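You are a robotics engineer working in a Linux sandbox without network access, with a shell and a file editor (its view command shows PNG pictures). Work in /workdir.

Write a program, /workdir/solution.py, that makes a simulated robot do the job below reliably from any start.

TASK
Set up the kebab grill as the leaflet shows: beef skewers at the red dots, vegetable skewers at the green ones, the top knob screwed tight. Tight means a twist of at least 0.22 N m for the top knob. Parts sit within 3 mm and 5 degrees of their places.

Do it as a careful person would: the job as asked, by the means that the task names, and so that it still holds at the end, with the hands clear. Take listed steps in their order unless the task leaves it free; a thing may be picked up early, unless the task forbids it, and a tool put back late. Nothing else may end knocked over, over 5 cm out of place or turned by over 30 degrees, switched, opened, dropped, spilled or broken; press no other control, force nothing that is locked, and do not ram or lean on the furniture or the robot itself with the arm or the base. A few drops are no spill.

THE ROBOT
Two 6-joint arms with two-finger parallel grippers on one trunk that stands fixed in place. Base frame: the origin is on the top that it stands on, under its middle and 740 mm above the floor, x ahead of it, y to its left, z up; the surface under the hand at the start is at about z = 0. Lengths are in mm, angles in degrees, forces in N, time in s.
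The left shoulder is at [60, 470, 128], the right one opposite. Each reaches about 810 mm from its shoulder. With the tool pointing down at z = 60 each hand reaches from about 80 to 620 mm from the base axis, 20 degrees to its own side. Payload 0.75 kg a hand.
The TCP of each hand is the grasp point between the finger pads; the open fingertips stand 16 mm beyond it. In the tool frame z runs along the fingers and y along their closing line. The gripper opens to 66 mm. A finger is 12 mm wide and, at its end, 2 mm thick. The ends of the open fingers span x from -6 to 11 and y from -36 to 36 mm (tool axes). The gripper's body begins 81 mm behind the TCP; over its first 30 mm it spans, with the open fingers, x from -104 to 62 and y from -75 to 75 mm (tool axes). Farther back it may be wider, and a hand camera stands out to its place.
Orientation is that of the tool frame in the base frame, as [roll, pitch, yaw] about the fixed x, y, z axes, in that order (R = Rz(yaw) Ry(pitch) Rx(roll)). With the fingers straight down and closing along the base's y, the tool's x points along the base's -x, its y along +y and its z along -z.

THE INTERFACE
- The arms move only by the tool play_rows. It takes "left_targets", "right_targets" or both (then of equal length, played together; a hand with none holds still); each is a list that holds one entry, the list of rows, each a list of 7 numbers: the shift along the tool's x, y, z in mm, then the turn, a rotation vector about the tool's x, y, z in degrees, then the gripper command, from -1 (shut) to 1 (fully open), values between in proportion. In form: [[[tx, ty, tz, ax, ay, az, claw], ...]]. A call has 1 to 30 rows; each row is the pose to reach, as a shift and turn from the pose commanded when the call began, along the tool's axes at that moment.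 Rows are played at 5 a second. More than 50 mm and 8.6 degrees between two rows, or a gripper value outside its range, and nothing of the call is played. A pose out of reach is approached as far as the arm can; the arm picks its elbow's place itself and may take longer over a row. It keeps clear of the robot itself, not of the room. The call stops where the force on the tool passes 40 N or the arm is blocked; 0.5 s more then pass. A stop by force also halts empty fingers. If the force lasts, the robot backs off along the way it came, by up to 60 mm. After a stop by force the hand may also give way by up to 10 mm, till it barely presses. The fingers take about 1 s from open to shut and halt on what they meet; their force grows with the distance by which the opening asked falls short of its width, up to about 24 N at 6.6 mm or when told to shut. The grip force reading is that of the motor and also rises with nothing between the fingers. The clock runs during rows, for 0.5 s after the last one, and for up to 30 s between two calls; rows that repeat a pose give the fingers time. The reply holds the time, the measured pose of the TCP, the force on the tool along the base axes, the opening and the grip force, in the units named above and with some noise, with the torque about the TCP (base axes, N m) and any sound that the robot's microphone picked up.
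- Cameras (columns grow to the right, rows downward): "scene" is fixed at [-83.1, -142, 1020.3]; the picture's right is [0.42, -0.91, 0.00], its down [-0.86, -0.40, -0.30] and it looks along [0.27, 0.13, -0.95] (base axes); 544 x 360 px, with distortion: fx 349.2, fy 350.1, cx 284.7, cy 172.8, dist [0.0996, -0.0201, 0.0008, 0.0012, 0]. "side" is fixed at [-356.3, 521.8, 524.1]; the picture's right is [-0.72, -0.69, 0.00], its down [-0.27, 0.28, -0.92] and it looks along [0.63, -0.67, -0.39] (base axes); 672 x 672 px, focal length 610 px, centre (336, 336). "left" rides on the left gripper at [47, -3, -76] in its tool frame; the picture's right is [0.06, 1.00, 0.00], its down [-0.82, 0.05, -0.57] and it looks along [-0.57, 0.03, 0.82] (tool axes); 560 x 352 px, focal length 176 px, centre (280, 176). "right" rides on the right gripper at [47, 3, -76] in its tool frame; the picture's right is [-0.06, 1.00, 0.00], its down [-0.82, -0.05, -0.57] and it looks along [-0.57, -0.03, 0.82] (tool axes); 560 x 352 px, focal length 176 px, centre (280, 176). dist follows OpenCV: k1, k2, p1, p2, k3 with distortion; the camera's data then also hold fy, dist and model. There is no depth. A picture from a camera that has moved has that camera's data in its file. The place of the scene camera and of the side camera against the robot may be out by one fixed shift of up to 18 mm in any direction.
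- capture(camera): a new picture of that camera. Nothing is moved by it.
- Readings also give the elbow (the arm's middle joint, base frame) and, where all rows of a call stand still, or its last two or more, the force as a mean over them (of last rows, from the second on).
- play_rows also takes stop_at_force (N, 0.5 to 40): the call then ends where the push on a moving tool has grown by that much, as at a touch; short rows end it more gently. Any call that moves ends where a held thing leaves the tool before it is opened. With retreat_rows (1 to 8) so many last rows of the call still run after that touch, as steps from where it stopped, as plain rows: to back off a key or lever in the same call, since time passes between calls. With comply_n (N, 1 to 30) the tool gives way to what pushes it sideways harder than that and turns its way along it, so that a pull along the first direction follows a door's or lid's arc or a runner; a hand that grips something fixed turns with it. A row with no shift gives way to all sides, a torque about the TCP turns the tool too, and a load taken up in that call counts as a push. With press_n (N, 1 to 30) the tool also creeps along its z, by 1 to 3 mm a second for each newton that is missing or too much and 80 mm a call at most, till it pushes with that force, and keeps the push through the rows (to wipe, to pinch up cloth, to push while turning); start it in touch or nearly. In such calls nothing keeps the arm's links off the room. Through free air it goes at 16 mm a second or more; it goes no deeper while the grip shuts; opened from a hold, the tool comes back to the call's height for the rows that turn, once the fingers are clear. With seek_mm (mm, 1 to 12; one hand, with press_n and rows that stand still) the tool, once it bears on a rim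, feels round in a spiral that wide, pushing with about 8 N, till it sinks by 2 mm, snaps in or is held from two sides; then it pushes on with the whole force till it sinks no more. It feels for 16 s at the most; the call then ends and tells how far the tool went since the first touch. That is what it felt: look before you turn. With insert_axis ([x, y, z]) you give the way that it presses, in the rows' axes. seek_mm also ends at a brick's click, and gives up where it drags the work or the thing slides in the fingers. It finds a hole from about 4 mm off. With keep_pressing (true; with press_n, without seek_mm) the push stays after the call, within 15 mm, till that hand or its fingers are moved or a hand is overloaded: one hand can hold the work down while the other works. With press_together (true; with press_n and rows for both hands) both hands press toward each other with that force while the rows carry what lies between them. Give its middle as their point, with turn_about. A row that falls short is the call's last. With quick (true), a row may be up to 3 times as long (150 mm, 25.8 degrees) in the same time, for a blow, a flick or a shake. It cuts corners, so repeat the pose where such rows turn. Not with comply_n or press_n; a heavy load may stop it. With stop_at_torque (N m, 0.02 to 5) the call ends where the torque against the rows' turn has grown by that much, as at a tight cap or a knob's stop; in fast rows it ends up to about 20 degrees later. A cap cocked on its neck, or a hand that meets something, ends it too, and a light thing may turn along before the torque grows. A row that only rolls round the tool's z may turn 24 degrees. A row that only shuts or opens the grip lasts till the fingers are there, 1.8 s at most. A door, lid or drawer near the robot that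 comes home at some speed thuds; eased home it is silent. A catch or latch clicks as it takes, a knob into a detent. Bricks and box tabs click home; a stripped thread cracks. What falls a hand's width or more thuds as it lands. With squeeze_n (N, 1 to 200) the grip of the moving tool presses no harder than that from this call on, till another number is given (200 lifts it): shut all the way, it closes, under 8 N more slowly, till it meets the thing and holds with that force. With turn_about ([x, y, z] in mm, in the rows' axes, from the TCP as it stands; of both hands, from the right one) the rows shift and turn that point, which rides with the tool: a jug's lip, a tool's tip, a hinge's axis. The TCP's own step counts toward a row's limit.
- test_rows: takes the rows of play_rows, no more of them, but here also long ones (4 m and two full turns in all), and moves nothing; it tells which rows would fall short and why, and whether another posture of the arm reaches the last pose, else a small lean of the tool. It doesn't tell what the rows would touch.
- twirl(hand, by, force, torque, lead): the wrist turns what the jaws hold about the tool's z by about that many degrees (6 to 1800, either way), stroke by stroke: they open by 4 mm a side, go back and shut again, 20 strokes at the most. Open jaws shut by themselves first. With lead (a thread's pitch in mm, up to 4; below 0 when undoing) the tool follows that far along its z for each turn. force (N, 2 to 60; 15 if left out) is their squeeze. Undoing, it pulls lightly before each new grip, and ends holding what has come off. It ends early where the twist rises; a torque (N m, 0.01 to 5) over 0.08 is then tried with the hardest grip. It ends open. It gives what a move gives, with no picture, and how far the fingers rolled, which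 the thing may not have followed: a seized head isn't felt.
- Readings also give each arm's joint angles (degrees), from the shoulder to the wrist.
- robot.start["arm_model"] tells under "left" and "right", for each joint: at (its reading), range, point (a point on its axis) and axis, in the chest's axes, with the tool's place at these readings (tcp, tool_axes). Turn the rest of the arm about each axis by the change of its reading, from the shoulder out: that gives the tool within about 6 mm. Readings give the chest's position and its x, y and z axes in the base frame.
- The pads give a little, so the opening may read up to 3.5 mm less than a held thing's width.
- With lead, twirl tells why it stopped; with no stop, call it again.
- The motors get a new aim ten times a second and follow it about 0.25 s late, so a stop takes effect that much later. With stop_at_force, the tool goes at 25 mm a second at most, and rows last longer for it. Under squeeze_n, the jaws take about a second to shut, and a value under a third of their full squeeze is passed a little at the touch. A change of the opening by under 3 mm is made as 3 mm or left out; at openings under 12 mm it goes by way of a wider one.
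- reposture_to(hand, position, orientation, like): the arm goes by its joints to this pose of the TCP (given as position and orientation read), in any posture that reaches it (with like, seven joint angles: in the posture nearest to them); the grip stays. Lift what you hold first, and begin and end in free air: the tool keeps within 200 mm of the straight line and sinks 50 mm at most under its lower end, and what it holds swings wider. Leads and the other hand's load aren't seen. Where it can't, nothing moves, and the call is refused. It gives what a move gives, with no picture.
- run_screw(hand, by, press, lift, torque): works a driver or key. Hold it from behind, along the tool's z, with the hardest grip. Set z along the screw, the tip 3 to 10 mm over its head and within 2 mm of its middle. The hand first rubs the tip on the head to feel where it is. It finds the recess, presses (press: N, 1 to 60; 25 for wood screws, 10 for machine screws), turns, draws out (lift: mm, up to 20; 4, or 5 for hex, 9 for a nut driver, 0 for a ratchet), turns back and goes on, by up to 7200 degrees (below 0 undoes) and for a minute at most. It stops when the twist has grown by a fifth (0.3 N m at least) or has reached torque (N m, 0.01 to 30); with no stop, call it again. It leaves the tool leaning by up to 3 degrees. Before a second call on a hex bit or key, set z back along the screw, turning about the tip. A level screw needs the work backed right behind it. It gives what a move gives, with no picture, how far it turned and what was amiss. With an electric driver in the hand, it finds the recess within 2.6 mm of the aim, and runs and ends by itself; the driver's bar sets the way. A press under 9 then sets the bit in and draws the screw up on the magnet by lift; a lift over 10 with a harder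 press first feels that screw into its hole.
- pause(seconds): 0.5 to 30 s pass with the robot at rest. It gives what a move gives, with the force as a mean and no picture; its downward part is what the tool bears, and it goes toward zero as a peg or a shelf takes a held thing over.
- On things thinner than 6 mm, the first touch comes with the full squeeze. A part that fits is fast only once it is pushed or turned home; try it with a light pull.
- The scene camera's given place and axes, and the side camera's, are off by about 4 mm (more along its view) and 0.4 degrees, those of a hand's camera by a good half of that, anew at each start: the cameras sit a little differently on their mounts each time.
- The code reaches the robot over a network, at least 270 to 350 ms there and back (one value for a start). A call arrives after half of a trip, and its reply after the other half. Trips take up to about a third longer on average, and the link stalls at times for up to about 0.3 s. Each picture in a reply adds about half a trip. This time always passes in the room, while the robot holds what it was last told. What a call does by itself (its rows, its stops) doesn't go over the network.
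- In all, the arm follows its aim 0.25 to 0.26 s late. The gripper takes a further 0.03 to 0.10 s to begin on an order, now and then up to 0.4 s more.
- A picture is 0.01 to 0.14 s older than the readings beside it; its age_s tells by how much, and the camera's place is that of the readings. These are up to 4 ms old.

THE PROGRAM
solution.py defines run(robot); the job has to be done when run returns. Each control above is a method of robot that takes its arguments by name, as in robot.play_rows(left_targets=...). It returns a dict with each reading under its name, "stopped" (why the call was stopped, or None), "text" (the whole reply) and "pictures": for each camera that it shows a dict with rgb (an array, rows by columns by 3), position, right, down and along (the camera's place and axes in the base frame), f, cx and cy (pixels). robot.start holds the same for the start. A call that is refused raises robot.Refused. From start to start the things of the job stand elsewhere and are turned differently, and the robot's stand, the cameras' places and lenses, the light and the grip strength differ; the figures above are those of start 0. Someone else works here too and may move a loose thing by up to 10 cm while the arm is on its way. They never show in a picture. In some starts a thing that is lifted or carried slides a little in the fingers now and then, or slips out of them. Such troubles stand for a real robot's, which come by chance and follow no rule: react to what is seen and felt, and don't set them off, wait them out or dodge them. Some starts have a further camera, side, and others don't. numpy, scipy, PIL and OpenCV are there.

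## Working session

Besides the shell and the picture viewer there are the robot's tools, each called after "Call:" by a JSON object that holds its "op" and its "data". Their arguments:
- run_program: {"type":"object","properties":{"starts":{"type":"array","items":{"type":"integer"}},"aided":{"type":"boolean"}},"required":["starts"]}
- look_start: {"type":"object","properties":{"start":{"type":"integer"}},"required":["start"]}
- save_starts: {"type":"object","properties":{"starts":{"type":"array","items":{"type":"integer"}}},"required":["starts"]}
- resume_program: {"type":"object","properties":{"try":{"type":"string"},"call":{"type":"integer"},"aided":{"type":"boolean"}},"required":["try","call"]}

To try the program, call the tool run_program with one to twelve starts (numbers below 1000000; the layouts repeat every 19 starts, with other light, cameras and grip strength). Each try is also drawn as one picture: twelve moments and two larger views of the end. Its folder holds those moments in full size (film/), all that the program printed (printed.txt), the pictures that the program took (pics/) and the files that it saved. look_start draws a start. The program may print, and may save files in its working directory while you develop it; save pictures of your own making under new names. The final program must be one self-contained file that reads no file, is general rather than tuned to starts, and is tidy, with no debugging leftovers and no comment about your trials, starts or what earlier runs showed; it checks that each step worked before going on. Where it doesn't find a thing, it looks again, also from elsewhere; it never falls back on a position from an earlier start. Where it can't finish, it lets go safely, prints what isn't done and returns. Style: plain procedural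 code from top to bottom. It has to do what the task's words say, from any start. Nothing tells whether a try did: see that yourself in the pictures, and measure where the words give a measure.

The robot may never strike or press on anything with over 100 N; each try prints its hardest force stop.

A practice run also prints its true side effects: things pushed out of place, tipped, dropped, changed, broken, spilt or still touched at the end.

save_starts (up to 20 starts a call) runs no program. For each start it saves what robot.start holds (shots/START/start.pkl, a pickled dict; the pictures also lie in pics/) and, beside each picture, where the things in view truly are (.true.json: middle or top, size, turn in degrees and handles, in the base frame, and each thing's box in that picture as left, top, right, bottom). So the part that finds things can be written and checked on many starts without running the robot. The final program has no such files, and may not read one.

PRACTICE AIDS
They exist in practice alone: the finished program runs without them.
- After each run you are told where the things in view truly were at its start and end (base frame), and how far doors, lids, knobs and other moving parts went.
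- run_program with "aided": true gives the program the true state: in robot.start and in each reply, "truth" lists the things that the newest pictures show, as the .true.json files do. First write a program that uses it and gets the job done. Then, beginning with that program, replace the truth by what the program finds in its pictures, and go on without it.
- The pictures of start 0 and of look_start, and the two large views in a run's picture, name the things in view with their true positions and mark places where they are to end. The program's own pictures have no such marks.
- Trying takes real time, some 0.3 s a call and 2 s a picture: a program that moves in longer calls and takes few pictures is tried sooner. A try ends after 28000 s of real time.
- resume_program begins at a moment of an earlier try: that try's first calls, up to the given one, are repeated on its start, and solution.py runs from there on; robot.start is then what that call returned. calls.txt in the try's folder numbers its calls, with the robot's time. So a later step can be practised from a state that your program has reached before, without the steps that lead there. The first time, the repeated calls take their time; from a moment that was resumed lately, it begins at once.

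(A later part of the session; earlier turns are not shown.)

```bash
cd /workdir && ls runs | tr '\n' ' '; echo; grep -v "^[0-9]* [0-9]*s p[0-9]*   at" runs/009_start33/log.txt | cut -c1-170 | awk 'NR<60 || NR>150' | head -150
```

```text
002_start0 003_start0 004_start1 004_start4 004_start6 005_start0 005_start12 005_start13 005_start2 005_start3 005_start9 006_start0 006_start12 006_start13 006_start9 007_start0 007_start12 007_start5 008_start0 008_start11 008_start12 008_start3 008_start5 008_start9 009_start20 009_start21 009_start23 009_start25 009_start26 009_start27 009_start29 009_start32 009_start33 009_start34 009_start35 009_start36 010_start38 010_start39 010_start40 010_start41 010_start43 010_start44 010_start46 010_start47 010_start49 010_start56 rec47.pkl rec49.pkl 
47 166s p15 survey be238,250 be311,202 be359,276 ve372,215 ve298,263 ve250,189 st515,171 co299,-157 cu97,-75 cu146,-265 cu266,-254 cu439,-262 cu453,-35 cu311,-364 kn486,-
47 166s p15 CHECKPOINT survey
47 166s p15 MOUNT collar 1 None right 7.08 46.00 over [ 75.   20.5 120.1 -61.3  54.8 -50.6]
52 177s p16 locate collar 1 0.88 [0.1 1.1 0.9]
54 181s p17 locate collar 1 0.99 [0.2 0.2 0.2]
54 181s p17 both [-0.1 -0.1  0.1]
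57 187s p17 shut [0.  0.4 0.5] 55.20 32.90
58 191s p17 bring True 7.04 [  81.4   19.4   64.8  -42.    76.3 -112.7]
60 195s p18 hold collar 0.89 [-0.2 -0.4  0.3] [ 0.2 -0.1  0. ]
60 195s p18 base 0.91 69 [-0.6  0.2  0.2  0.1]
77 265s p19 PLACED collar 1 0.78 [ 0.5 -0.2  1.1]
77 265s p19 base 0.74 119 [ 0.6 -0.   0.5 -0.2]
77 265s p19 CHECKPOINT collar 1
77 265s p19 MOUNT guard 1 None right 22.50 50.00 over [ 59.9  18.9  92.2 -52.   76.6 -73.6]
80 278s p20 locate guard 1 0.78 [0.2 1.7 1.7]
80 278s p20 both [0. 0. 0.]
84 286s p20 shut [-0.1 -0.4 -0.6] 43.70 33.00
85 289s p20 bring True 22.47 [  74.3   14.6   45.4  -21.5   74.1 -155.8]
87 294s p21 hold guard 0.85 [-0.5 -0.3 -0.5] [-0.   0.1 -0. ]
87 294s p21 base 0.94 89 [-0.7 -0.5  0.1  0.2]
104 336s p21   wiggle 1.50 3.06 [-0.4 -4.3 -0.6]
110 345s p22 PLACED guard 1 0.67 [ 0.8 -1.1  0.3]
110 345s p22 base 0.97 88 [ 0.4  0.   0.4 -0.2]
110 345s p22 CHECKPOINT guard 1
110 345s p22 MOUNT cup 5 1 left 16.56 25.00 over [ -49.3   49.    53.3  -10.5   54.6 -155. ]
115 371s p23 locate cup 5 0.76 [-0.4  0.5 -0.4]
117 374s p24 locate cup 5 0.87 [ 0.  -0.   0.3]
117 374s p24 both [ 0.  0. -0.]
123 384s p24 shut [ 1.1 -1.9  4.8] 19.60 33.00
124 387s p24 bring True 18.17 [-49.2  35.7  64.2 -20.1  94.  -55.2]
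126 395s p25 hold cup 0.88 [-1.9  0.8  0. ] [ 0.1  0.4 -0. ]
126 395s p25 base 0.81 57 [-0.7  1.5 -0.3 -0.2]
137 413s p26 PLACED cup 5 0.95 [ 0.9  0.1 -0.5]
137 413s p26 base 0.78 79 [ 0.2  0.1 -0.3  0. ]
137 413s p26 CHECKPOINT cup 5
137 413s p26 MOUNT cup 2 2 right 10.34 42.00 over [ 68.1  17.6 117.5  -1.2  86.9  -1.3]
141 431s p27 locate cup 2 0.74 [1.6 0.4 0.4]
143 435s p28 locate cup 2 0.86 [ 0.2 -0.2  0.7]
143 435s p28 both [-0.   0.1  0.1]
147 443s p28 shut [-0.9  0.3 -1.8] 17.10 33.80
148 446s p28 bring True 10.29 [ 84.   48.3  46.3 -42.   84.8 -88.9]
148 446s p28 bring True 5.40 [ 83.7  41.7  58.6 -42.6  73.7 -92.7]
151 463s p29 hold cup 0.89 [ 0.  -0.4 -3.4] [ 0.3  3.1 -0. ]
151 463s p29 base 0.84 55 [ 0.7 -0.8  0.5  0.3]
158 477s p30 PLACED cup 2 0.92 [ 0.4 -0.4  0.3]
158 477s p30 base 0.85 71 [-0.2 -0.3  0.4 -0.2]
158 477s p30 CHECKPOINT cup 2
158 477s p30 MOUNT cup 6 3 right 16.56 25.00 over [ 22.   13.4 115.9   0.9  75.6   1.6]
162 494s p31 locate cup 6 0.98 [1.1 0.6 1.1]
164 497s p32 locate cup 6 0.96 [ 0.  -0.1  1. ]
164 497s p32 both [ 0.   0.  -0.1]
168 505s p32 shut [-0.1  0.8 -0.3] 17.10 33.40
169 507s p32 bring True 16.21 [  81.6   28.6   75.4  -25.    66.8 -107.1]
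172 522s p33 hold cup 0.82 [ 0.3 -0.3  0. ] [ 0.   0.2 -0. ]
172 522s p33 base 0.75 53 [0.3 0.2 0.5 0.1]
181 538s p34 PLACED cup 6 0.92 [-0.1  0.6  0.6]
181 538s p34 base 0.90 77 [ 0.2 -0.2  0.4 -0. ]
181 538s p34 CHECKPOINT cup 6
181 538s p34 MOUNT cup 3 4 right 16.56 25.00 over [ 47.1  17.2 109.9  -1.2  77.8  -2.4]
384 996s p74 locate vegetable skewer 3 0.89 [-0.1  0.5  0.2]
384 996s p74 both [-0.  -0.1 -0. ]
387 1003s p74 shut [-0.4  1.  -0.8] 8.40 32.80
389 1006s p75 bring True 21.75 [-70.1   0.9  83.7  15.3  75.2 -38.6]
391 1010s p76 hold vegetable skewer 0.72 [ 1.8 -0.1 -2.3] [-0.7  0.2  0. ]
391 1010s p76 base 0.80 30 [-0.  -0.2 -0.3  0.2]
404 1033s p77 PLACED vegetable skewer 3 0.72 [ 1.5  3.2 -0.9]
404 1033s p77 base 0.85 54 [-0.1 -0.  -0.1 -0.2]
404 1033s p77 CHECKPOINT vegetable skewer 3
404 1033s p77 MOUNT star 1 None left 14.52 20.00 under [-36.1  32.4  85.2  10.6  44.3 -28.4]
407 1040s p78 locate star 1 0.95 [-0.3  1.4 -0.7]
409 1044s p79 locate star 1 0.88 [ 0.2  0.1 -0.1]
409 1044s p79 both [-0.  -0.1  0. ]
412 1050s p79 shut [-0.2 -0.1 -1.3] 23.50 32.80
413 1053s p79 bring True 16.53 [-67.9  16.1  58.4   8.6  87.  -24.3]
415 1059s p80 hold star 0.75 [ 0.9  0.8 -0.8] [-0.1 -0.2 -6.7]
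415 1059s p80 base 0.27 11 [ 0.1  0.   0.  -0. ]
423 1082s p80   wiggle 1.50 20.72 [ 1.2 -5.6  6. ]
424 1087s p80   wiggle 3.00 20.76 [ 0.9 -4.2  5. ]
425 1092s p80   wiggle 4.50 20.93 [ 0.9 -4.6  6.1]
426 1097s p80   wiggle 6.00 17.95 [ 1.3 -3.7  4.8]
432 1107s p81 PLACED star 1 0.65 [0.4 0.1 1.2]
432 1107s p81 base 0.00 3 [0. 0. 0. 0.]
432 1107s p81 CHECKPOINT star 1
432 1107s p81 MOUNT knob 1 None right 11.97 20.00 over [ 33.   28.8  92.2   8.9  40.2 157.1]
436 1121s p82 locate knob 1 0.97 [-0.2  0.6 -0.7]
438 1124s p83 locate knob 1 0.60 [-0.   0.4 -0.3]
438 1124s p83 both [ 0.1 -0.2  0.5]
443 1133s p83 shut [-0.7 -0.9 -0.9] 31.10 32.90
444 1136s p83 bring True 17.59 [ 63.7  29.4  37.    7.9  95.3 158.4]
446 1141s p84 hold knob 0.48 [ 1.9 -0.2  0.3] [-0.1 -0.1  0. ]
446 1141s p84 base 0.00 0 [0. 0. 0. 0.]
451 1155s p84   wiggle 1.50 -1.70 [ 0.7  0.7 -0.1]
456 1164s p84 CHECKPOINT knob on
456 1164s p84 range 170.00 350.00 -2.95 0
460 1176s p85 knob at 0.70 [ 0.  -0.2 -0.8]
463 1184s p86 knob at 0.37 [ 0.4  0.5 -1.4]
466 1195s p86 stroke 0 False -3.57 [ 1.4 -0.7 -1.3] [-4.6  4.3 -2.8] [-16.  -4.  12.] 30.80
472 1216s p86 stroke 1 False -4.20 [ 0.1 -0.2 -3.3] [-5.9  7.2 -4.8] [-26. -16.  11.] 30.50
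478 1237s p86 stroke 2 False -4.82 [-0.3 -0.4 -3.1] [-3.2  5.9 -2.8] [ -4. -11.   9.] 30.50
482 1247s p87 knob at 0.29 [-3.2  1.9 -5.1]
485 1260s p87 stroke 3 False -5.45 [-1.3 -0.  -3.4] [-3.9  2.8 -0.5] [-1.  9.  9.] 30.50
493 1285s p87 stroke 4 False -6.07 [ -2.    0.4 -12. ] [-7.9  8.3 -9.7] [-22. -18.  10.] 30.20
501 1310s p87 stroke 5 False -6.70 [-1.9 -0.1 -7.8] [-4.7  4.1 -0.9] [-19. -24.  11.] 30.50
505 1320s p88 knob at 0.25 [-1.1  1.1 -8.7]
508 1332s p88 stroke 6 False -7.32 [-0.1 -0.1 -8.4] [-4.6  7.7 -5.2] [-30. -23.  13.] 30.50
514 1354s p88 stroke 7 False -7.95 [-0.8 -0.1 -8.5] [-4.5  5.6 -4. ] [-13. -25.  12.] 30.50
520 1375s p88 stroke 8 False -8.57 [-0.4  0.1 -9.1] [-4.   6.3 -1.2] [-25.  -8.  11.] 30.50
524 1385s p89 knob at 0.31 [-0.1  0.5 -9.4]
527 1398s p89 stroke 9 False -9.20 [ -0.2  -0.1 -10.3] [-3.1  3.  -0.7] [26.  3. 12.] 30.50
533 1420s p89 stroke 10 False -9.82 [  1.1  -0.2 -11.1] [-5.   4.6 -5.1] [-15. -24.  12.] 30.50
539 1442s p89 stroke 11 False -10.45 [  0.9  -0.4 -10.7] [-4.6  6.  -0.9] [-30.  -3.  13.] 30.50
543 1452s p90 knob at 0.32 [  1.4   0.1 -11.4]
545 1454s p90 play_rows | stopped in row 6 (left hand): the torque grew by the amount asked; the commanded pose is now the measured one | 
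545 1458s p90 stroke 12 True -11.07 [ -1.1   0.5 -11.1] [ 0.3  3.2 -4.5] [-24.  -7. -41.] 30.50
545 1458s p90 TIGHT True
545 1458s p90 CHECKPOINT knob 1
546 1459s p90 more 0 [ 10.   1. -18.] [ 0.  -0.2  0.4 -0.1 -0.4  0.4] [ 0.1 -0.   0.4] 30.50 0
547 1461s p90 more 3 [-5. -1. 37.] [ 0.1 -0.5  0.7 -0.3 -0.7  2. ] [-0.2 -0.2 -0.9] 30.50 0
548 1463s p90 more 6 [-3. -1. 40.] [ 0.  -0.6  1.1 -0.2 -1.   1.9] [-0.1  0.  -3.9] 30.50 0
549 1464s p90 more 9 [ 3. -5. 48.] [ 0.  -0.4  0.6 -0.2 -0.5  2. ] [-0.4 -0.  -6.9] 30.50 0
550 1466s p90 more 12 [-20.   6.  51.] [ 0.2 -0.9  1.5 -0.5 -1.4  2.4] [ 0.1 -0.  -9.4] 30.50 0
551 1468s p90 more 15 [ 4. -4. 57.] [ 0.1 -0.8  1.3 -0.3 -1.2  2.3] [ -0.    0.1 -12.5] 30.50 0
552 1469s p90 more 18 [-17.  10.  56.] [ 0.2 -0.7  1.  -0.5 -1.   2.5] [ -0.1  -0.  -15.5] 30.80 0
553 1471s p90 more 21 [-9. 14. 58.] [ 0.2 -0.5  0.7 -0.6 -0.6  2.5] [ -0.2  -0.2 -18.7] 31.10 0
554 1473s p90 more 24 [-14.   4.  56.] [ 0.2 -0.3  0.4 -0.3 -0.4  2.5] [ -0.4   0.  -21.7] 31.40 0
555 1474s p90 more 27 [13. -3. 51.] [ 0.4 -0.4  0.7 -0.6 -0.9  2.6] [ -0.    0.  -24.6] 31.60 0
556 1476s p90 more 30 [-6. 14. 50.] [ 0.4 -0.5  0.8 -0.4 -1.2  2.3] [  0.1   0.3 -27.9] 31.90 0
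557 1478s p90 more 33 [19.  0. 46.] [ 0.4 -0.2  0.4 -0.3 -1.   2.3] [  0.    0.4 -31. ] 32.20 0
561 1483s p91 base 1.00 15 [-0.4  0.  -0.  -0.1]
```

```bash
cd /workdir && grep -h -A40 "MOUNT star" runs/009_start23/log.txt runs/009_start33/log.txt runs/009_start35/log.txt | cut -c1-150; cat runs/009_start33/printed.txt | tail -20; cat t41.py t55.py t59.py replay.py v.py
```

```text
527 1264s p90 MOUNT star 1 None left 13.11 20.00 under [-27.1  31.2  87.1  11.4  43.9 -30.6]
530 1273s p91 locate star 1 0.98 [-0.7 -0.   0.5]
532 1277s p92 locate star 1 0.95 [0.2 0.3 0.1]
532 1277s p92 both [-0.1 -0.1 -0. ]
536 1285s p92 shut [-0.5  0.6  0.2] 23.60 32.60
537 1287s p92 bring True 13.08 [-63.8   6.5  72.    5.1  82.4 -15.9]
539 1293s p93 hold star 0.71 [ 0.5  0.7 -0.1] [ 0.   0.8 -5. ]
539 1293s p93 base 0.00 6 [0. 0. 0. 0.]
540 1301s p93   at 40.00 [ 1.5  0.4 37.2] [ 0.1  0.6 -1.1]
542 1304s p93   at 23.00 [-0.3  0.5 30.3] [ 1.2 -3.8  4.2]
543 1309s p93   wiggle 1.50 29.26 [ 0.8 -4.7  3.6]
544 1314s p93   wiggle 3.00 29.32 [ 1.1 -3.2  4.2]
545 1319s p93   wiggle 4.50 28.74 [ 0.4 -2.8  5. ]
546 1324s p93   wiggle 6.00 27.86 [ 0.2 -2.3  4.8]
547 1326s p93   at 48.00 [-0.3  1.2 49.5] [-2.   3.6 -2.9]
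548 1326s p94 hold star 0.71 [ 0.1  0.3 -0.1] [ 0.3 -2.6 -1.1]
548 1326s p94 base 0.00 11 [0. 0. 0. 0.]
549 1334s p94   at 40.00 [ 0.1  0.5 41.6] [-0.6  3.3 -2.2]
551 1337s p94   at 23.00 [ 0.7  1.6 28.7] [ 1.3 -2.7  4. ]
552 1340s p94   at 8.00 [ 0.9  0.7 13.5] [ 0.8 -3.4  3.7]
553 1342s p94   at -7.00 [ 1.2  0.5 12.9] [-1.   0.9 13.5]
554 1347s p94   wiggle 1.50 12.44 [ 0.3 -4.   4.9]
555 1352s p94   wiggle 3.00 12.33 [ 0.1 -2.6  6.2]
556 1357s p94   wiggle 4.50 12.00 [ 0.8 -3.4  5.4]
557 1362s p94   wiggle 6.00 11.80 [ 0.5 -2.9  5.2]
558 1364s p94   at 48.00 [ 0.3  1.4 47.9] [-1.9  3.  -4.4]
559 1364s p95 hold star 0.73 [ 0.  -0.1  1.1] [ 0.   7.  -0.4]
559 1364s p95 base 0.68 19 [ 0.4 -0.1 -0.1  0.1]
560 1372s p95   at 40.00 [ 0.8  0.2 38.4] [ 1.  -4.7  1.1]
565 1379s p95   at 23.00 [ 0.1  0.7 28.4] [ 1.2 -1.7  0.1]
566 1382s p95   at 8.00 [ 0.8 -0.2 17.5] [ 0.6 -0.6  6.6]
567 1387s p95   wiggle 1.50 16.42 [ 0.1 -1.   4. ]
568 1392s p95   wiggle 3.00 15.10 [ 0.5 -1.2  3.7]
569 1396s p95   wiggle 4.50 10.41 [ 0.9 -4.8  0.3]
570 1398s p95   at 8.00 [-0.4  0.2  9.4] [ 0.4 -4.1 -0.6]
571 1400s p95   at -7.00 [ 0.6 -0.2  3.3] [-0.9 -0.5  6.6]
572 1402s p95   at 2.77 [0.5 0.7 8.4] [-1.4  1.7 -2.1]
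575 1406s p96 PLACED star 1 0.81 [0.7 0.8 2.1]
575 1406s p96 base 0.00 0 [0. 0. 0. 0.]
575 1406s p96 CHECKPOINT star 1
575 1406s p96 MOUNT knob 1 None right 13.32 28.00 over [  48.2   30.    92.2  -16.    32.  -150.2]
--
404 1033s p77 MOUNT star 1 None left 14.52 20.00 under [-36.1  32.4  85.2  10.6  44.3 -28.4]
407 1040s p78 locate star 1 0.95 [-0.3  1.4 -0.7]
409 1044s p79 locate star 1 0.88 [ 0.2  0.1 -0.1]
409 1044s p79 both [-0.  -0.1  0. ]
412 1050s p79 shut [-0.2 -0.1 -1.3] 23.50 32.80
413 1053s p79 bring True 16.53 [-67.9  16.1  58.4   8.6  87.  -24.3]
415 1059s p80 hold star 0.75 [ 0.9  0.8 -0.8] [-0.1 -0.2 -6.7]
415 1059s p80 base 0.27 11 [ 0.1  0.   0.  -0. ]
416 1066s p80   at 40.00 [ 1.8 -0.1 40.7] [-0.5  1.8 -1.7]
421 1074s p80   at 23.00 [-0.9  0.9 29. ] [ 3.  -7.4  4.9]
422 1077s p80   at 8.00 [-1.3  0.5 21. ] [-0.2 -4.8  8.6]
423 1082s p80   wiggle 1.50 20.72 [ 1.2 -5.6  6. ]
424 1087s p80   wiggle 3.00 20.76 [ 0.9 -4.2  5. ]
425 1092s p80   wiggle 4.50 20.93 [ 0.9 -4.6  6.1]
426 1097s p80   wiggle 6.00 17.95 [ 1.3 -3.7  4.8]
427 1098s p80   at 8.00 [-1.1  0.6 17.6] [ 0.9 -5.2  6.8]
428 1101s p80   at -7.00 [-0.7  0.8  4.4] [ 2.1 -6.1  3.9]
429 1103s p80   at 3.87 [-1.   1.1  2.4] [-1.8  3.9 -3. ]
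432 1107s p81 PLACED star 1 0.65 [0.4 0.1 1.2]
432 1107s p81 base 0.00 3 [0. 0. 0. 0.]
432 1107s p81 CHECKPOINT star 1
432 1107s p81 MOUNT knob 1 None right 11.97 20.00 over [ 33.   28.8  92.2   8.9  40.2 157.1]
436 1121s p82 locate knob 1 0.97 [-0.2  0.6 -0.7]
438 1124s p83 locate knob 1 0.60 [-0.   0.4 -0.3]
438 1124s p83 both [ 0.1 -0.2  0.5]
443 1133s p83 shut [-0.7 -0.9 -0.9] 31.10 32.90
444 1136s p83 bring True 17.59 [ 63.7  29.4  37.    7.9  95.3 158.4]
446 1141s p84 hold knob 0.48 [ 1.9 -0.2  0.3] [-0.1 -0.1  0. ]
446 1141s p84 base 0.00 0 [0. 0. 0. 0.]
447 1145s p84   at 14.00 [ 0.8  0.1 14.3] [3.4 7.3 3.9]
450 1150s p84   at -3.00 [-0.2  0.7  6.7] [3.2 6.8 6.4]
451 1155s p84   wiggle 1.50 -1.70 [ 0.7  0.7 -0.1]
452 1157s p84   at -3.00 [-0.8 -0.9 -1.6] [3.  5.  2.5]
453 1158s p84   at -7.00 [-0.7 -0.9 -1.6] [2.4 4.7 4.5]
454 1160s p84   at -2.07 [-0.8 -1.  -1.4] [-2.8 -6.3 -4. ]
456 1164s p84 CHECKPOINT knob on
456 1164s p84 range 170.00 350.00 -2.95 0
460 1176s p85 knob at 0.70 [ 0.  -0.2 -0.8]
463 1184s p86 knob at 0.37 [ 0.4  0.5 -1.4]
466 1195s p86 stroke 0 False -3.57 [ 1.4 -0.7 -1.3] [-4.6  4.3 -2.8] [-16.  -4.  12.] 30.80
472 1216s p86 stroke 1 False -4.20 [ 0.1 -0.2 -3.3] [-5.9  7.2 -4.8] [-26. -16.  11.] 30.50
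--
524 1230s p94 MOUNT star 1 None left 13.79 20.00 under [-36.5  35.   80.7   4.9  44.7 -13.1]
527 1237s p95 locate star 1 0.98 [-1.3  2.6 -0.5]
529 1240s p96 locate star 1 0.90 [-0.1 -0.5  0.4]
529 1240s p96 both [ 0.   0.3 -0.1]
533 1248s p96 shut [-0.8  0.4 -2. ] 25.20 32.70
534 1251s p96 bring True 16.72 [-66.1  20.5  51.7   9.8  90.1 -28.1]
536 1257s p97 hold star 0.82 [-0.6  0.3  0.2] [ 0.4  1.3 -0. ]
536 1257s p97 base 0.53 15 [-0.7  0.4 -0.  -0.2]
537 1263s p97   at 40.00 [ 0.6 -0.8 38.2] [ 2.8 -5.8  1.6]
540 1268s p97   at 23.00 [-0.1  1.7 23. ] [ 3.2 -6.1  0.9]
541 1270s p97   at 8.00 [ 0.1  1.2 17.1] [ 1.5 -3.9  5.9]
542 1275s p97   wiggle 1.50 16.69 [ 1.4 -4.6  4.3]
543 1280s p97   wiggle 3.00 16.28 [ 1.  -4.4  4.9]
544 1285s p97   wiggle 4.50 15.70 [ 1.2 -4.1  4.5]
545 1290s p97   wiggle 6.00 15.41 [ 1.2 -3.5  3.6]
546 1292s p97   at 48.00 [ 0.2  1.3 50. ] [-2.4  4.5 -2.7]
547 1292s p98 hold star 0.75 [-0.   0.3  0.3] [ 2.   1.  -0.2]
547 1292s p98 base 0.90 10 [-0.4  0.3 -0.  -0.1]
548 1300s p98   at 40.00 [-0.8  0.6 39.6] [ 2.2 -4.6  1.5]
553 1307s p98   at 23.00 [-0.4 -1.1 35.4] [ 1.5 -5.8  6.6]
554 1312s p98   wiggle 1.50 28.03 [ 1.3 -3.1  1.6]
555 1313s p98   at 23.00 [ 1.   1.6 24. ] [ 1.5 -3.8  1.9]
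556 1316s p98   at 8.00 [ 0.9  1.3 17.6] [ 0.4 -2.6  5.6]
557 1321s p98   wiggle 1.50 17.35 [ 0.  -2.8  4.3]
558 1326s p98   wiggle 3.00 17.14 [ 0.1 -2.5  5. ]
559 1330s p98   wiggle 4.50 17.07 [ 0.1 -2.7  4.4]
560 1335s p98   wiggle 6.00 16.98 [ 0.8 -2.9  4.3]
561 1338s p98   at 48.00 [ 1.6  0.6 50.5] [-2.6  4.6 -4. ]
562 1338s p99 hold star 0.77 [-0.3 -0.2  0.1] [ 0.6  0.5 -0. ]
562 1338s p99 base 0.00 5 [0. 0. 0. 0.]
563 1344s p99   at 40.00 [ 0.4  0.  41.7] [ 2.  -5.1  0.8]
568 1351s p99   at 23.00 [ 0.1 -2.  35.5] [ 1.1 -3.5  5.8]
569 1356s p99   wiggle 1.50 33.90 [ 0.9 -4.4  4.1]
570 1361s p99   wiggle 3.00 29.38 [ 1.5 -4.   1.9]
571 1362s p99   at 23.00 [ 3.3  0.8 28. ] [ 0.6 -3.5  2.7]
572 1365s p99   at 8.00 [ 2.8  0.8 26.6] [ 0.  -0.4  9.2]
573 1370s p99   wiggle 1.50 26.26 [ 0.8 -1.7  3.6]
574 1375s p99   wiggle 3.00 25.43 [ 0.4 -2.4  3.8]
575 1380s p99   wiggle 4.50 23.91 [-0.4 -0.6  3. ]
576 1385s p99   wiggle 6.00 20.94 [-0.6 -0.7  3.6]
577 1387s p99   at 8.00 [ 1.   1.5 19.8] [-1.4  0.4  5.8]
real 3663 s {'calls': 563, 'pics': 92}
import re,sys,glob
for d in sys.argv[2:]:
    L=open(d+'/log.txt').read().split('MOUNT ')[1:]
    for b in L:
        if sys.argv[1] not in b.split('\n')[0]: continue
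        ls=b.split('\n'); print(d[-2:],re.sub(r'\s+',' ',ls[0].split('[')[0]))
        out=''
        for l in ls[1:]:
            w=l.split(); 
            if len(w)<4: continue
            r=re.sub(r'\s+',' ',' '.join(w[3:])).replace('[ ','[').replace(' ]',']')
            if w[3]=='hold': out+='\n    '+w[2]+' '+re.sub(r'hold [a-z ]*','',r)+' z:'
            elif w[3]=='at': out+=' %s'%r.split('[')[1].split(']')[0].split()[2]
            elif w[3]=='wiggle': out+=' w%s'%w[5]
            elif w[3] in('PLACED','TROUBLE','shut'): out+=' | '+w[2]+' '+re.sub(r'PLACED [a-z ]*\d','PLACED',r)
        print('  ',out)
from lib import *
for d in sorted(glob.glob('runs/009_start*'))+['runs/010_start47','runs/010_start49']:
    try: O=pickle.load(open(d+'/out.pkl','rb'))
    except Exception: continue
    out={}
    for n,tr in sorted(O['truth'].items()):
        if not tr: continue
        B=[t for t in tr if 'base' in t['name']]
        if not B: continue
        b=np.array(B[0]['centre'][:2])
        for t in tr:
            if 'skewer' in t['name']:
                p=np.array(t['centre'])[:2]-b
                if norm(p)<75 and abs(t['centre'][2]-155)<3:
                    a=bearing(p); k=np.round((a-rad(B[0]['yaw']+90))/(np.pi/3)); a0=rad(B[0]['yaw']+90)+k*np.pi/3
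                    out.setdefault(int(k%6),[]).append((n,round(p@polar(1,a0)[:2]-60,1),round(p@polar(1,a0+np.pi/2)[:2],1),t.get('tilt')))
    if out: print(d[-2:]); [print('  ',k,[tuple(map(lambda x:None if x is None else float(x),o)) for o in (v[min(2,len(v)-1)],v[-1])]) for k,v in out.items()]
from lib import *
ims=[];labs=[]
for s in (38,39,40,41,43,46,56):
    O=load_run('runs/010_start%d'%s)
    for n,v in O['V'].items():
        if v.get('fallen') in sys.argv[1:]:
            ts=[t for t in O['truth'][n] if v['fallen'].split()[0] in t['name'] and (t.get('tilt',0)>10 or v['fallen']!='cup' and 'skewer' not in v['fallen'])]
            ps=[project(v,np.array(t['centre'],float)) for t in ts]
            uv=min(ps,key=lambda p:norm(p-[280,176])) if ps else np.array([280,176])
            ims.append(draw(v,None,None,2,(uv[0]-50,uv[1]-50,uv[0]+50,uv[1]+50),False)); labs.append('%d p%d %s'%(s,n,[t.get('tilt') for t in ts][:3]))
sheet(ims,'view/a.png',1,9,rot=False,labels=labs); print(len(ims)); print(O['truth'][24][:30])
"""Replays a recorded try through the program that made it, to get the told joint angles."""
import sys,pickle,glob,json,os,numpy as np
from PIL import Image
d=os.path.abspath(sys.argv[1]); code=open(d+'/solution.py').read(); s=int(d.split('start')[-1])
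O=pickle.load(open(d+'/out.pkl','rb')); trace={n:r for n,_,r in O['trace']}
files=sorted(f for f in glob.glob(d+'/pics/*.png') if not f.split('/')[-1].startswith('000'))
def pic(f):
    j=json.load(open(f[:-4]+'.json')); j['rgb']=np.asarray(Image.open(f).convert('RGB')); return j
class R:
    class Refused(Exception): pass
    def __init__(z): z.start=pickle.load(open('/workdir/shots/%d/start.pkl'%s,'rb')); z.n=0; z.p=0
    def capture(z,camera):
        z.n+=1; z.p+=1; assert z.n not in trace and camera in files[z.p-1],('diverged',z.n)
        return {'pictures':{camera:pic(files[z.p-1])},'truth':O['truth'][z.p]}
    def __getattr__(z,name):
        def f(**k):
            z.n+=1; assert z.n in trace,('diverged',z.n); return trace[z.n]
        return f
os.makedirs('/tmp/rp%d'%s,exist_ok=True); os.chdir('/tmp/rp%d'%s)
g={}; exec(code,g); REC=[]; aim=g['motor_aim']; play=g['play']; rows=[]
def motor_aim(h,q):
    a=aim(h,q); rows.append((q.copy(),a+g['arms'][h]['offset'],g['arms'][h]['way'].copy(),g['weight_torques'](h,q))); return a
def play2(h,qs,*a,**k):
    rows.clear(); r=play(h,qs,*a,**k); REC.append(dict(n=g['COUNT']['calls'],h=h,rows=list(rows),q=g['arms'][h]['q'].copy(),t=g['bot']['reply']['clock'],load=len(g['arms'][h]['load']))); return r
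g['motor_aim']=motor_aim; g['play']=play2; g['run'](R()); pickle.dump(REC,open('/workdir/runs/rec%d.pkl'%s,'wb')); print(len(REC),REC[-1]['n'])
import sys
from PIL import Image, ImageDraw
def sheet(paths,out,scale=2,cols=2,crop=None,rot=True,labels=None):
    ims=[]
    for k,p in enumerate(paths):
        im=Image.open(p).convert('RGB') if isinstance(p,str) else Image.fromarray(p)
        c=crop[k] if isinstance(crop,list) else crop
        if c: im=im.crop(c)
        if rot and (not isinstance(p,str) or 'left' in p or 'right' in p): im=im.rotate(180)
        im=im.resize((int(im.width*scale),int(im.height*scale)),Image.BICUBIC)
        ImageDraw.Draw(im).text((3,3),labels[k] if labels else (p.split('/')[-1] if isinstance(p,str) else str(k)),fill=(255,255,0),font_size=14)
        ims.append(im)
    w=max(i.width for i in ims);h=max(i.height for i in ims)
    W=Image.new('RGB',(w*min(cols,len(ims)),h*((len(ims)+cols-1)//cols)))
    for i,im in enumerate(ims): W.paste(im,((i%cols)*w,(i//cols)*h))
    W.save(out)
```

```bash
cd /workdir && python t59.py cup collar knob | cut -c1-1500; python t55.py 2>&1 | sed -n 1,60p | cut -c1-150
```

```text
56
[{'name': 'kebab grill base', 'centre': [234.0, 17.0, 127.0], 'size': [206.0, 206.0, 254.0], 'yaw': 39.0, 'tilt': 0, 'foot_top_z': [0.0, 254.0]}, {'name': 'heater collar', 'centre': [430.0, -221.0, 10.0], 'size': [56.0, 56.0, 20.0], 'yaw': 43.0, 'tilt': 0, 'foot_top_z': [0.0, 20.0]}, {'name': 'heater guard', 'centre': [462.0, 0.0, 82.0], 'size': [46.0, 46.0, 164.0], 'yaw': -171.0, 'tilt': 0, 'foot_top_z': [0.0, 164.0]}, {'name': 'drip cup', 'centre': [244.0, -201.0, 21.0], 'size': [52.0, 49.0, 42.0], 'yaw': 104.0, 'tilt': 0, 'foot_top_z': [0.0, 42.0]}, {'name': 'beef skewer', 'centre': [235.0, 292.0, 107.0], 'size': [27.0, 26.0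, 190.0], 'yaw': -92.0, 'tilt': 1, 'foot_top_z': [12.0, 202.0]}, {'name': 'drip cup', 'centre': [96.0, -224.0, 21.0], 'size': [52.0, 49.0, 42.0], 'yaw': -84.0, 'tilt': 0, 'foot_top_z': [0.0, 42.0]}, {'name': 'vegetable skewer', 'centre': [233.0, 230.0, 107.0], 'size': [27.0, 26.0, 190.0], 'yaw': -92.0, 'tilt': 1, 'foot_top_z': [12.0, 202.0]}, {'name': 'drip cup', 'centre': [344.0, -127.0, 21.0], 'size': [52.0, 49.0, 42.0], 'yaw': -94.0, 'tilt': 0, 'foot_top_z': [0.0, 42.0]}, {'name': 'beef skewer', 'centre': [295.0, 227.0, 107.0], 'size': [27.0, 26.0, 190.0], 'yaw': -92.0, 'tilt': 1, 'foot_top_z': [12.0, 202.0]}, {'name': 'drip cup', 'centre': [383.0, -328.0, 21.0], 'size': [52.0, 49.0, 42.0], 'yaw': 166.0, 'tilt': 0, 'foot_top_z': [0.0, 42.0]}, {'name': 'vegetable skewer', 'centre': [297.0, 289.0, 107.0], 'size': [27.0, 26.0, 190.0], 'yaw': -92.0, 'til
23
   5 [(70.0, 1.5, 2.5, 2.0), (106.0, 2.1, 3.3, 2.0)]
   1 [(75.0, 2.3, 2.4, 2.0), (106.0, -1.5, 1.1, 1.0)]
   0 [(80.0, 0.1, 3.6, 2.0), (106.0, 1.6, 1.2, 1.0)]
   2 [(87.0, -1.1, -1.9, 1.0), (106.0, 0.1, 2.4, 2.0)]
   4 [(92.0, -0.2, 3.7, 2.0), (106.0, -1.2, 3.3, 2.0)]
33
   1 [(53.0, 0.9, 0.7, 1.0), (92.0, -1.2, 2.9, 2.0)]
   3 [(59.0, 0.9, 2.8, 2.0), (92.0, -0.8, 1.4, 2.0)]
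   5 [(64.0, -0.6, 2.8, 2.0), (92.0, -0.6, 2.8, 2.0)]
   0 [(69.0, -2.2, 3.1, 2.0), (92.0, -0.0, 2.6, 2.0)]
   4 [(74.0, 1.6, 1.4, 2.0), (92.0, -0.5, 2.2, 2.0)]
   2 [(79.0, 1.3, 2.2, 2.0), (92.0, -0.9, 1.8, 2.0)]
34
   3 [(60.0, -1.0, 3.2, 2.0), (78.0, -0.1, 4.3, 3.0)]
   5 [(69.0, -1.4, 2.3, 2.0), (78.0, -1.1, 3.2, 2.0)]
35
   5 [(56.0, 0.8, 2.4, 3.0), (117.0, 1.7, 2.1, 2.0)]
   3 [(73.0, -1.1, -3.8, 2.0), (117.0, 0.0, 3.3, 2.0)]
   0 [(82.0, 0.2, 2.3, 2.0), (117.0, 1.3, 1.5, 2.0)]
   4 [(87.0, 0.2, 1.5, 2.0), (117.0, 0.4, 2.9, 2.0)]
   2 [(96.0, -1.4, 2.3, 2.0), (117.0, -1.4, 2.3, 2.0)]
36
   5 [(58.0, 0.8, 3.4, 2.0), (66.0, 0.8, 3.4, 2.0)]
   1 [(63.0, 1.3, 3.2, 2.0), (66.0, 1.3, 3.2, 2.0)]
47
   1 [(48.0, -0.2, -1.6, 1.0), (74.0, -0.2, -1.6, 1.0)]
   4 [(56.0, -0.4, 2.5, 2.0), (74.0, -0.4, 2.5, 2.0)]
   2 [(65.0, -0.6, -1.8, 1.0), (74.0, -1.3, -1.1, 2.0)]
49
   4 [(57.0, 0.5, 0.7, 1.0), (75.0, 0.5, 0.7, 1.0)]
   2 [(67.0, -0.2, 1.3, 1.0), (75.0, 0.4, 2.1, 1.0)]
```

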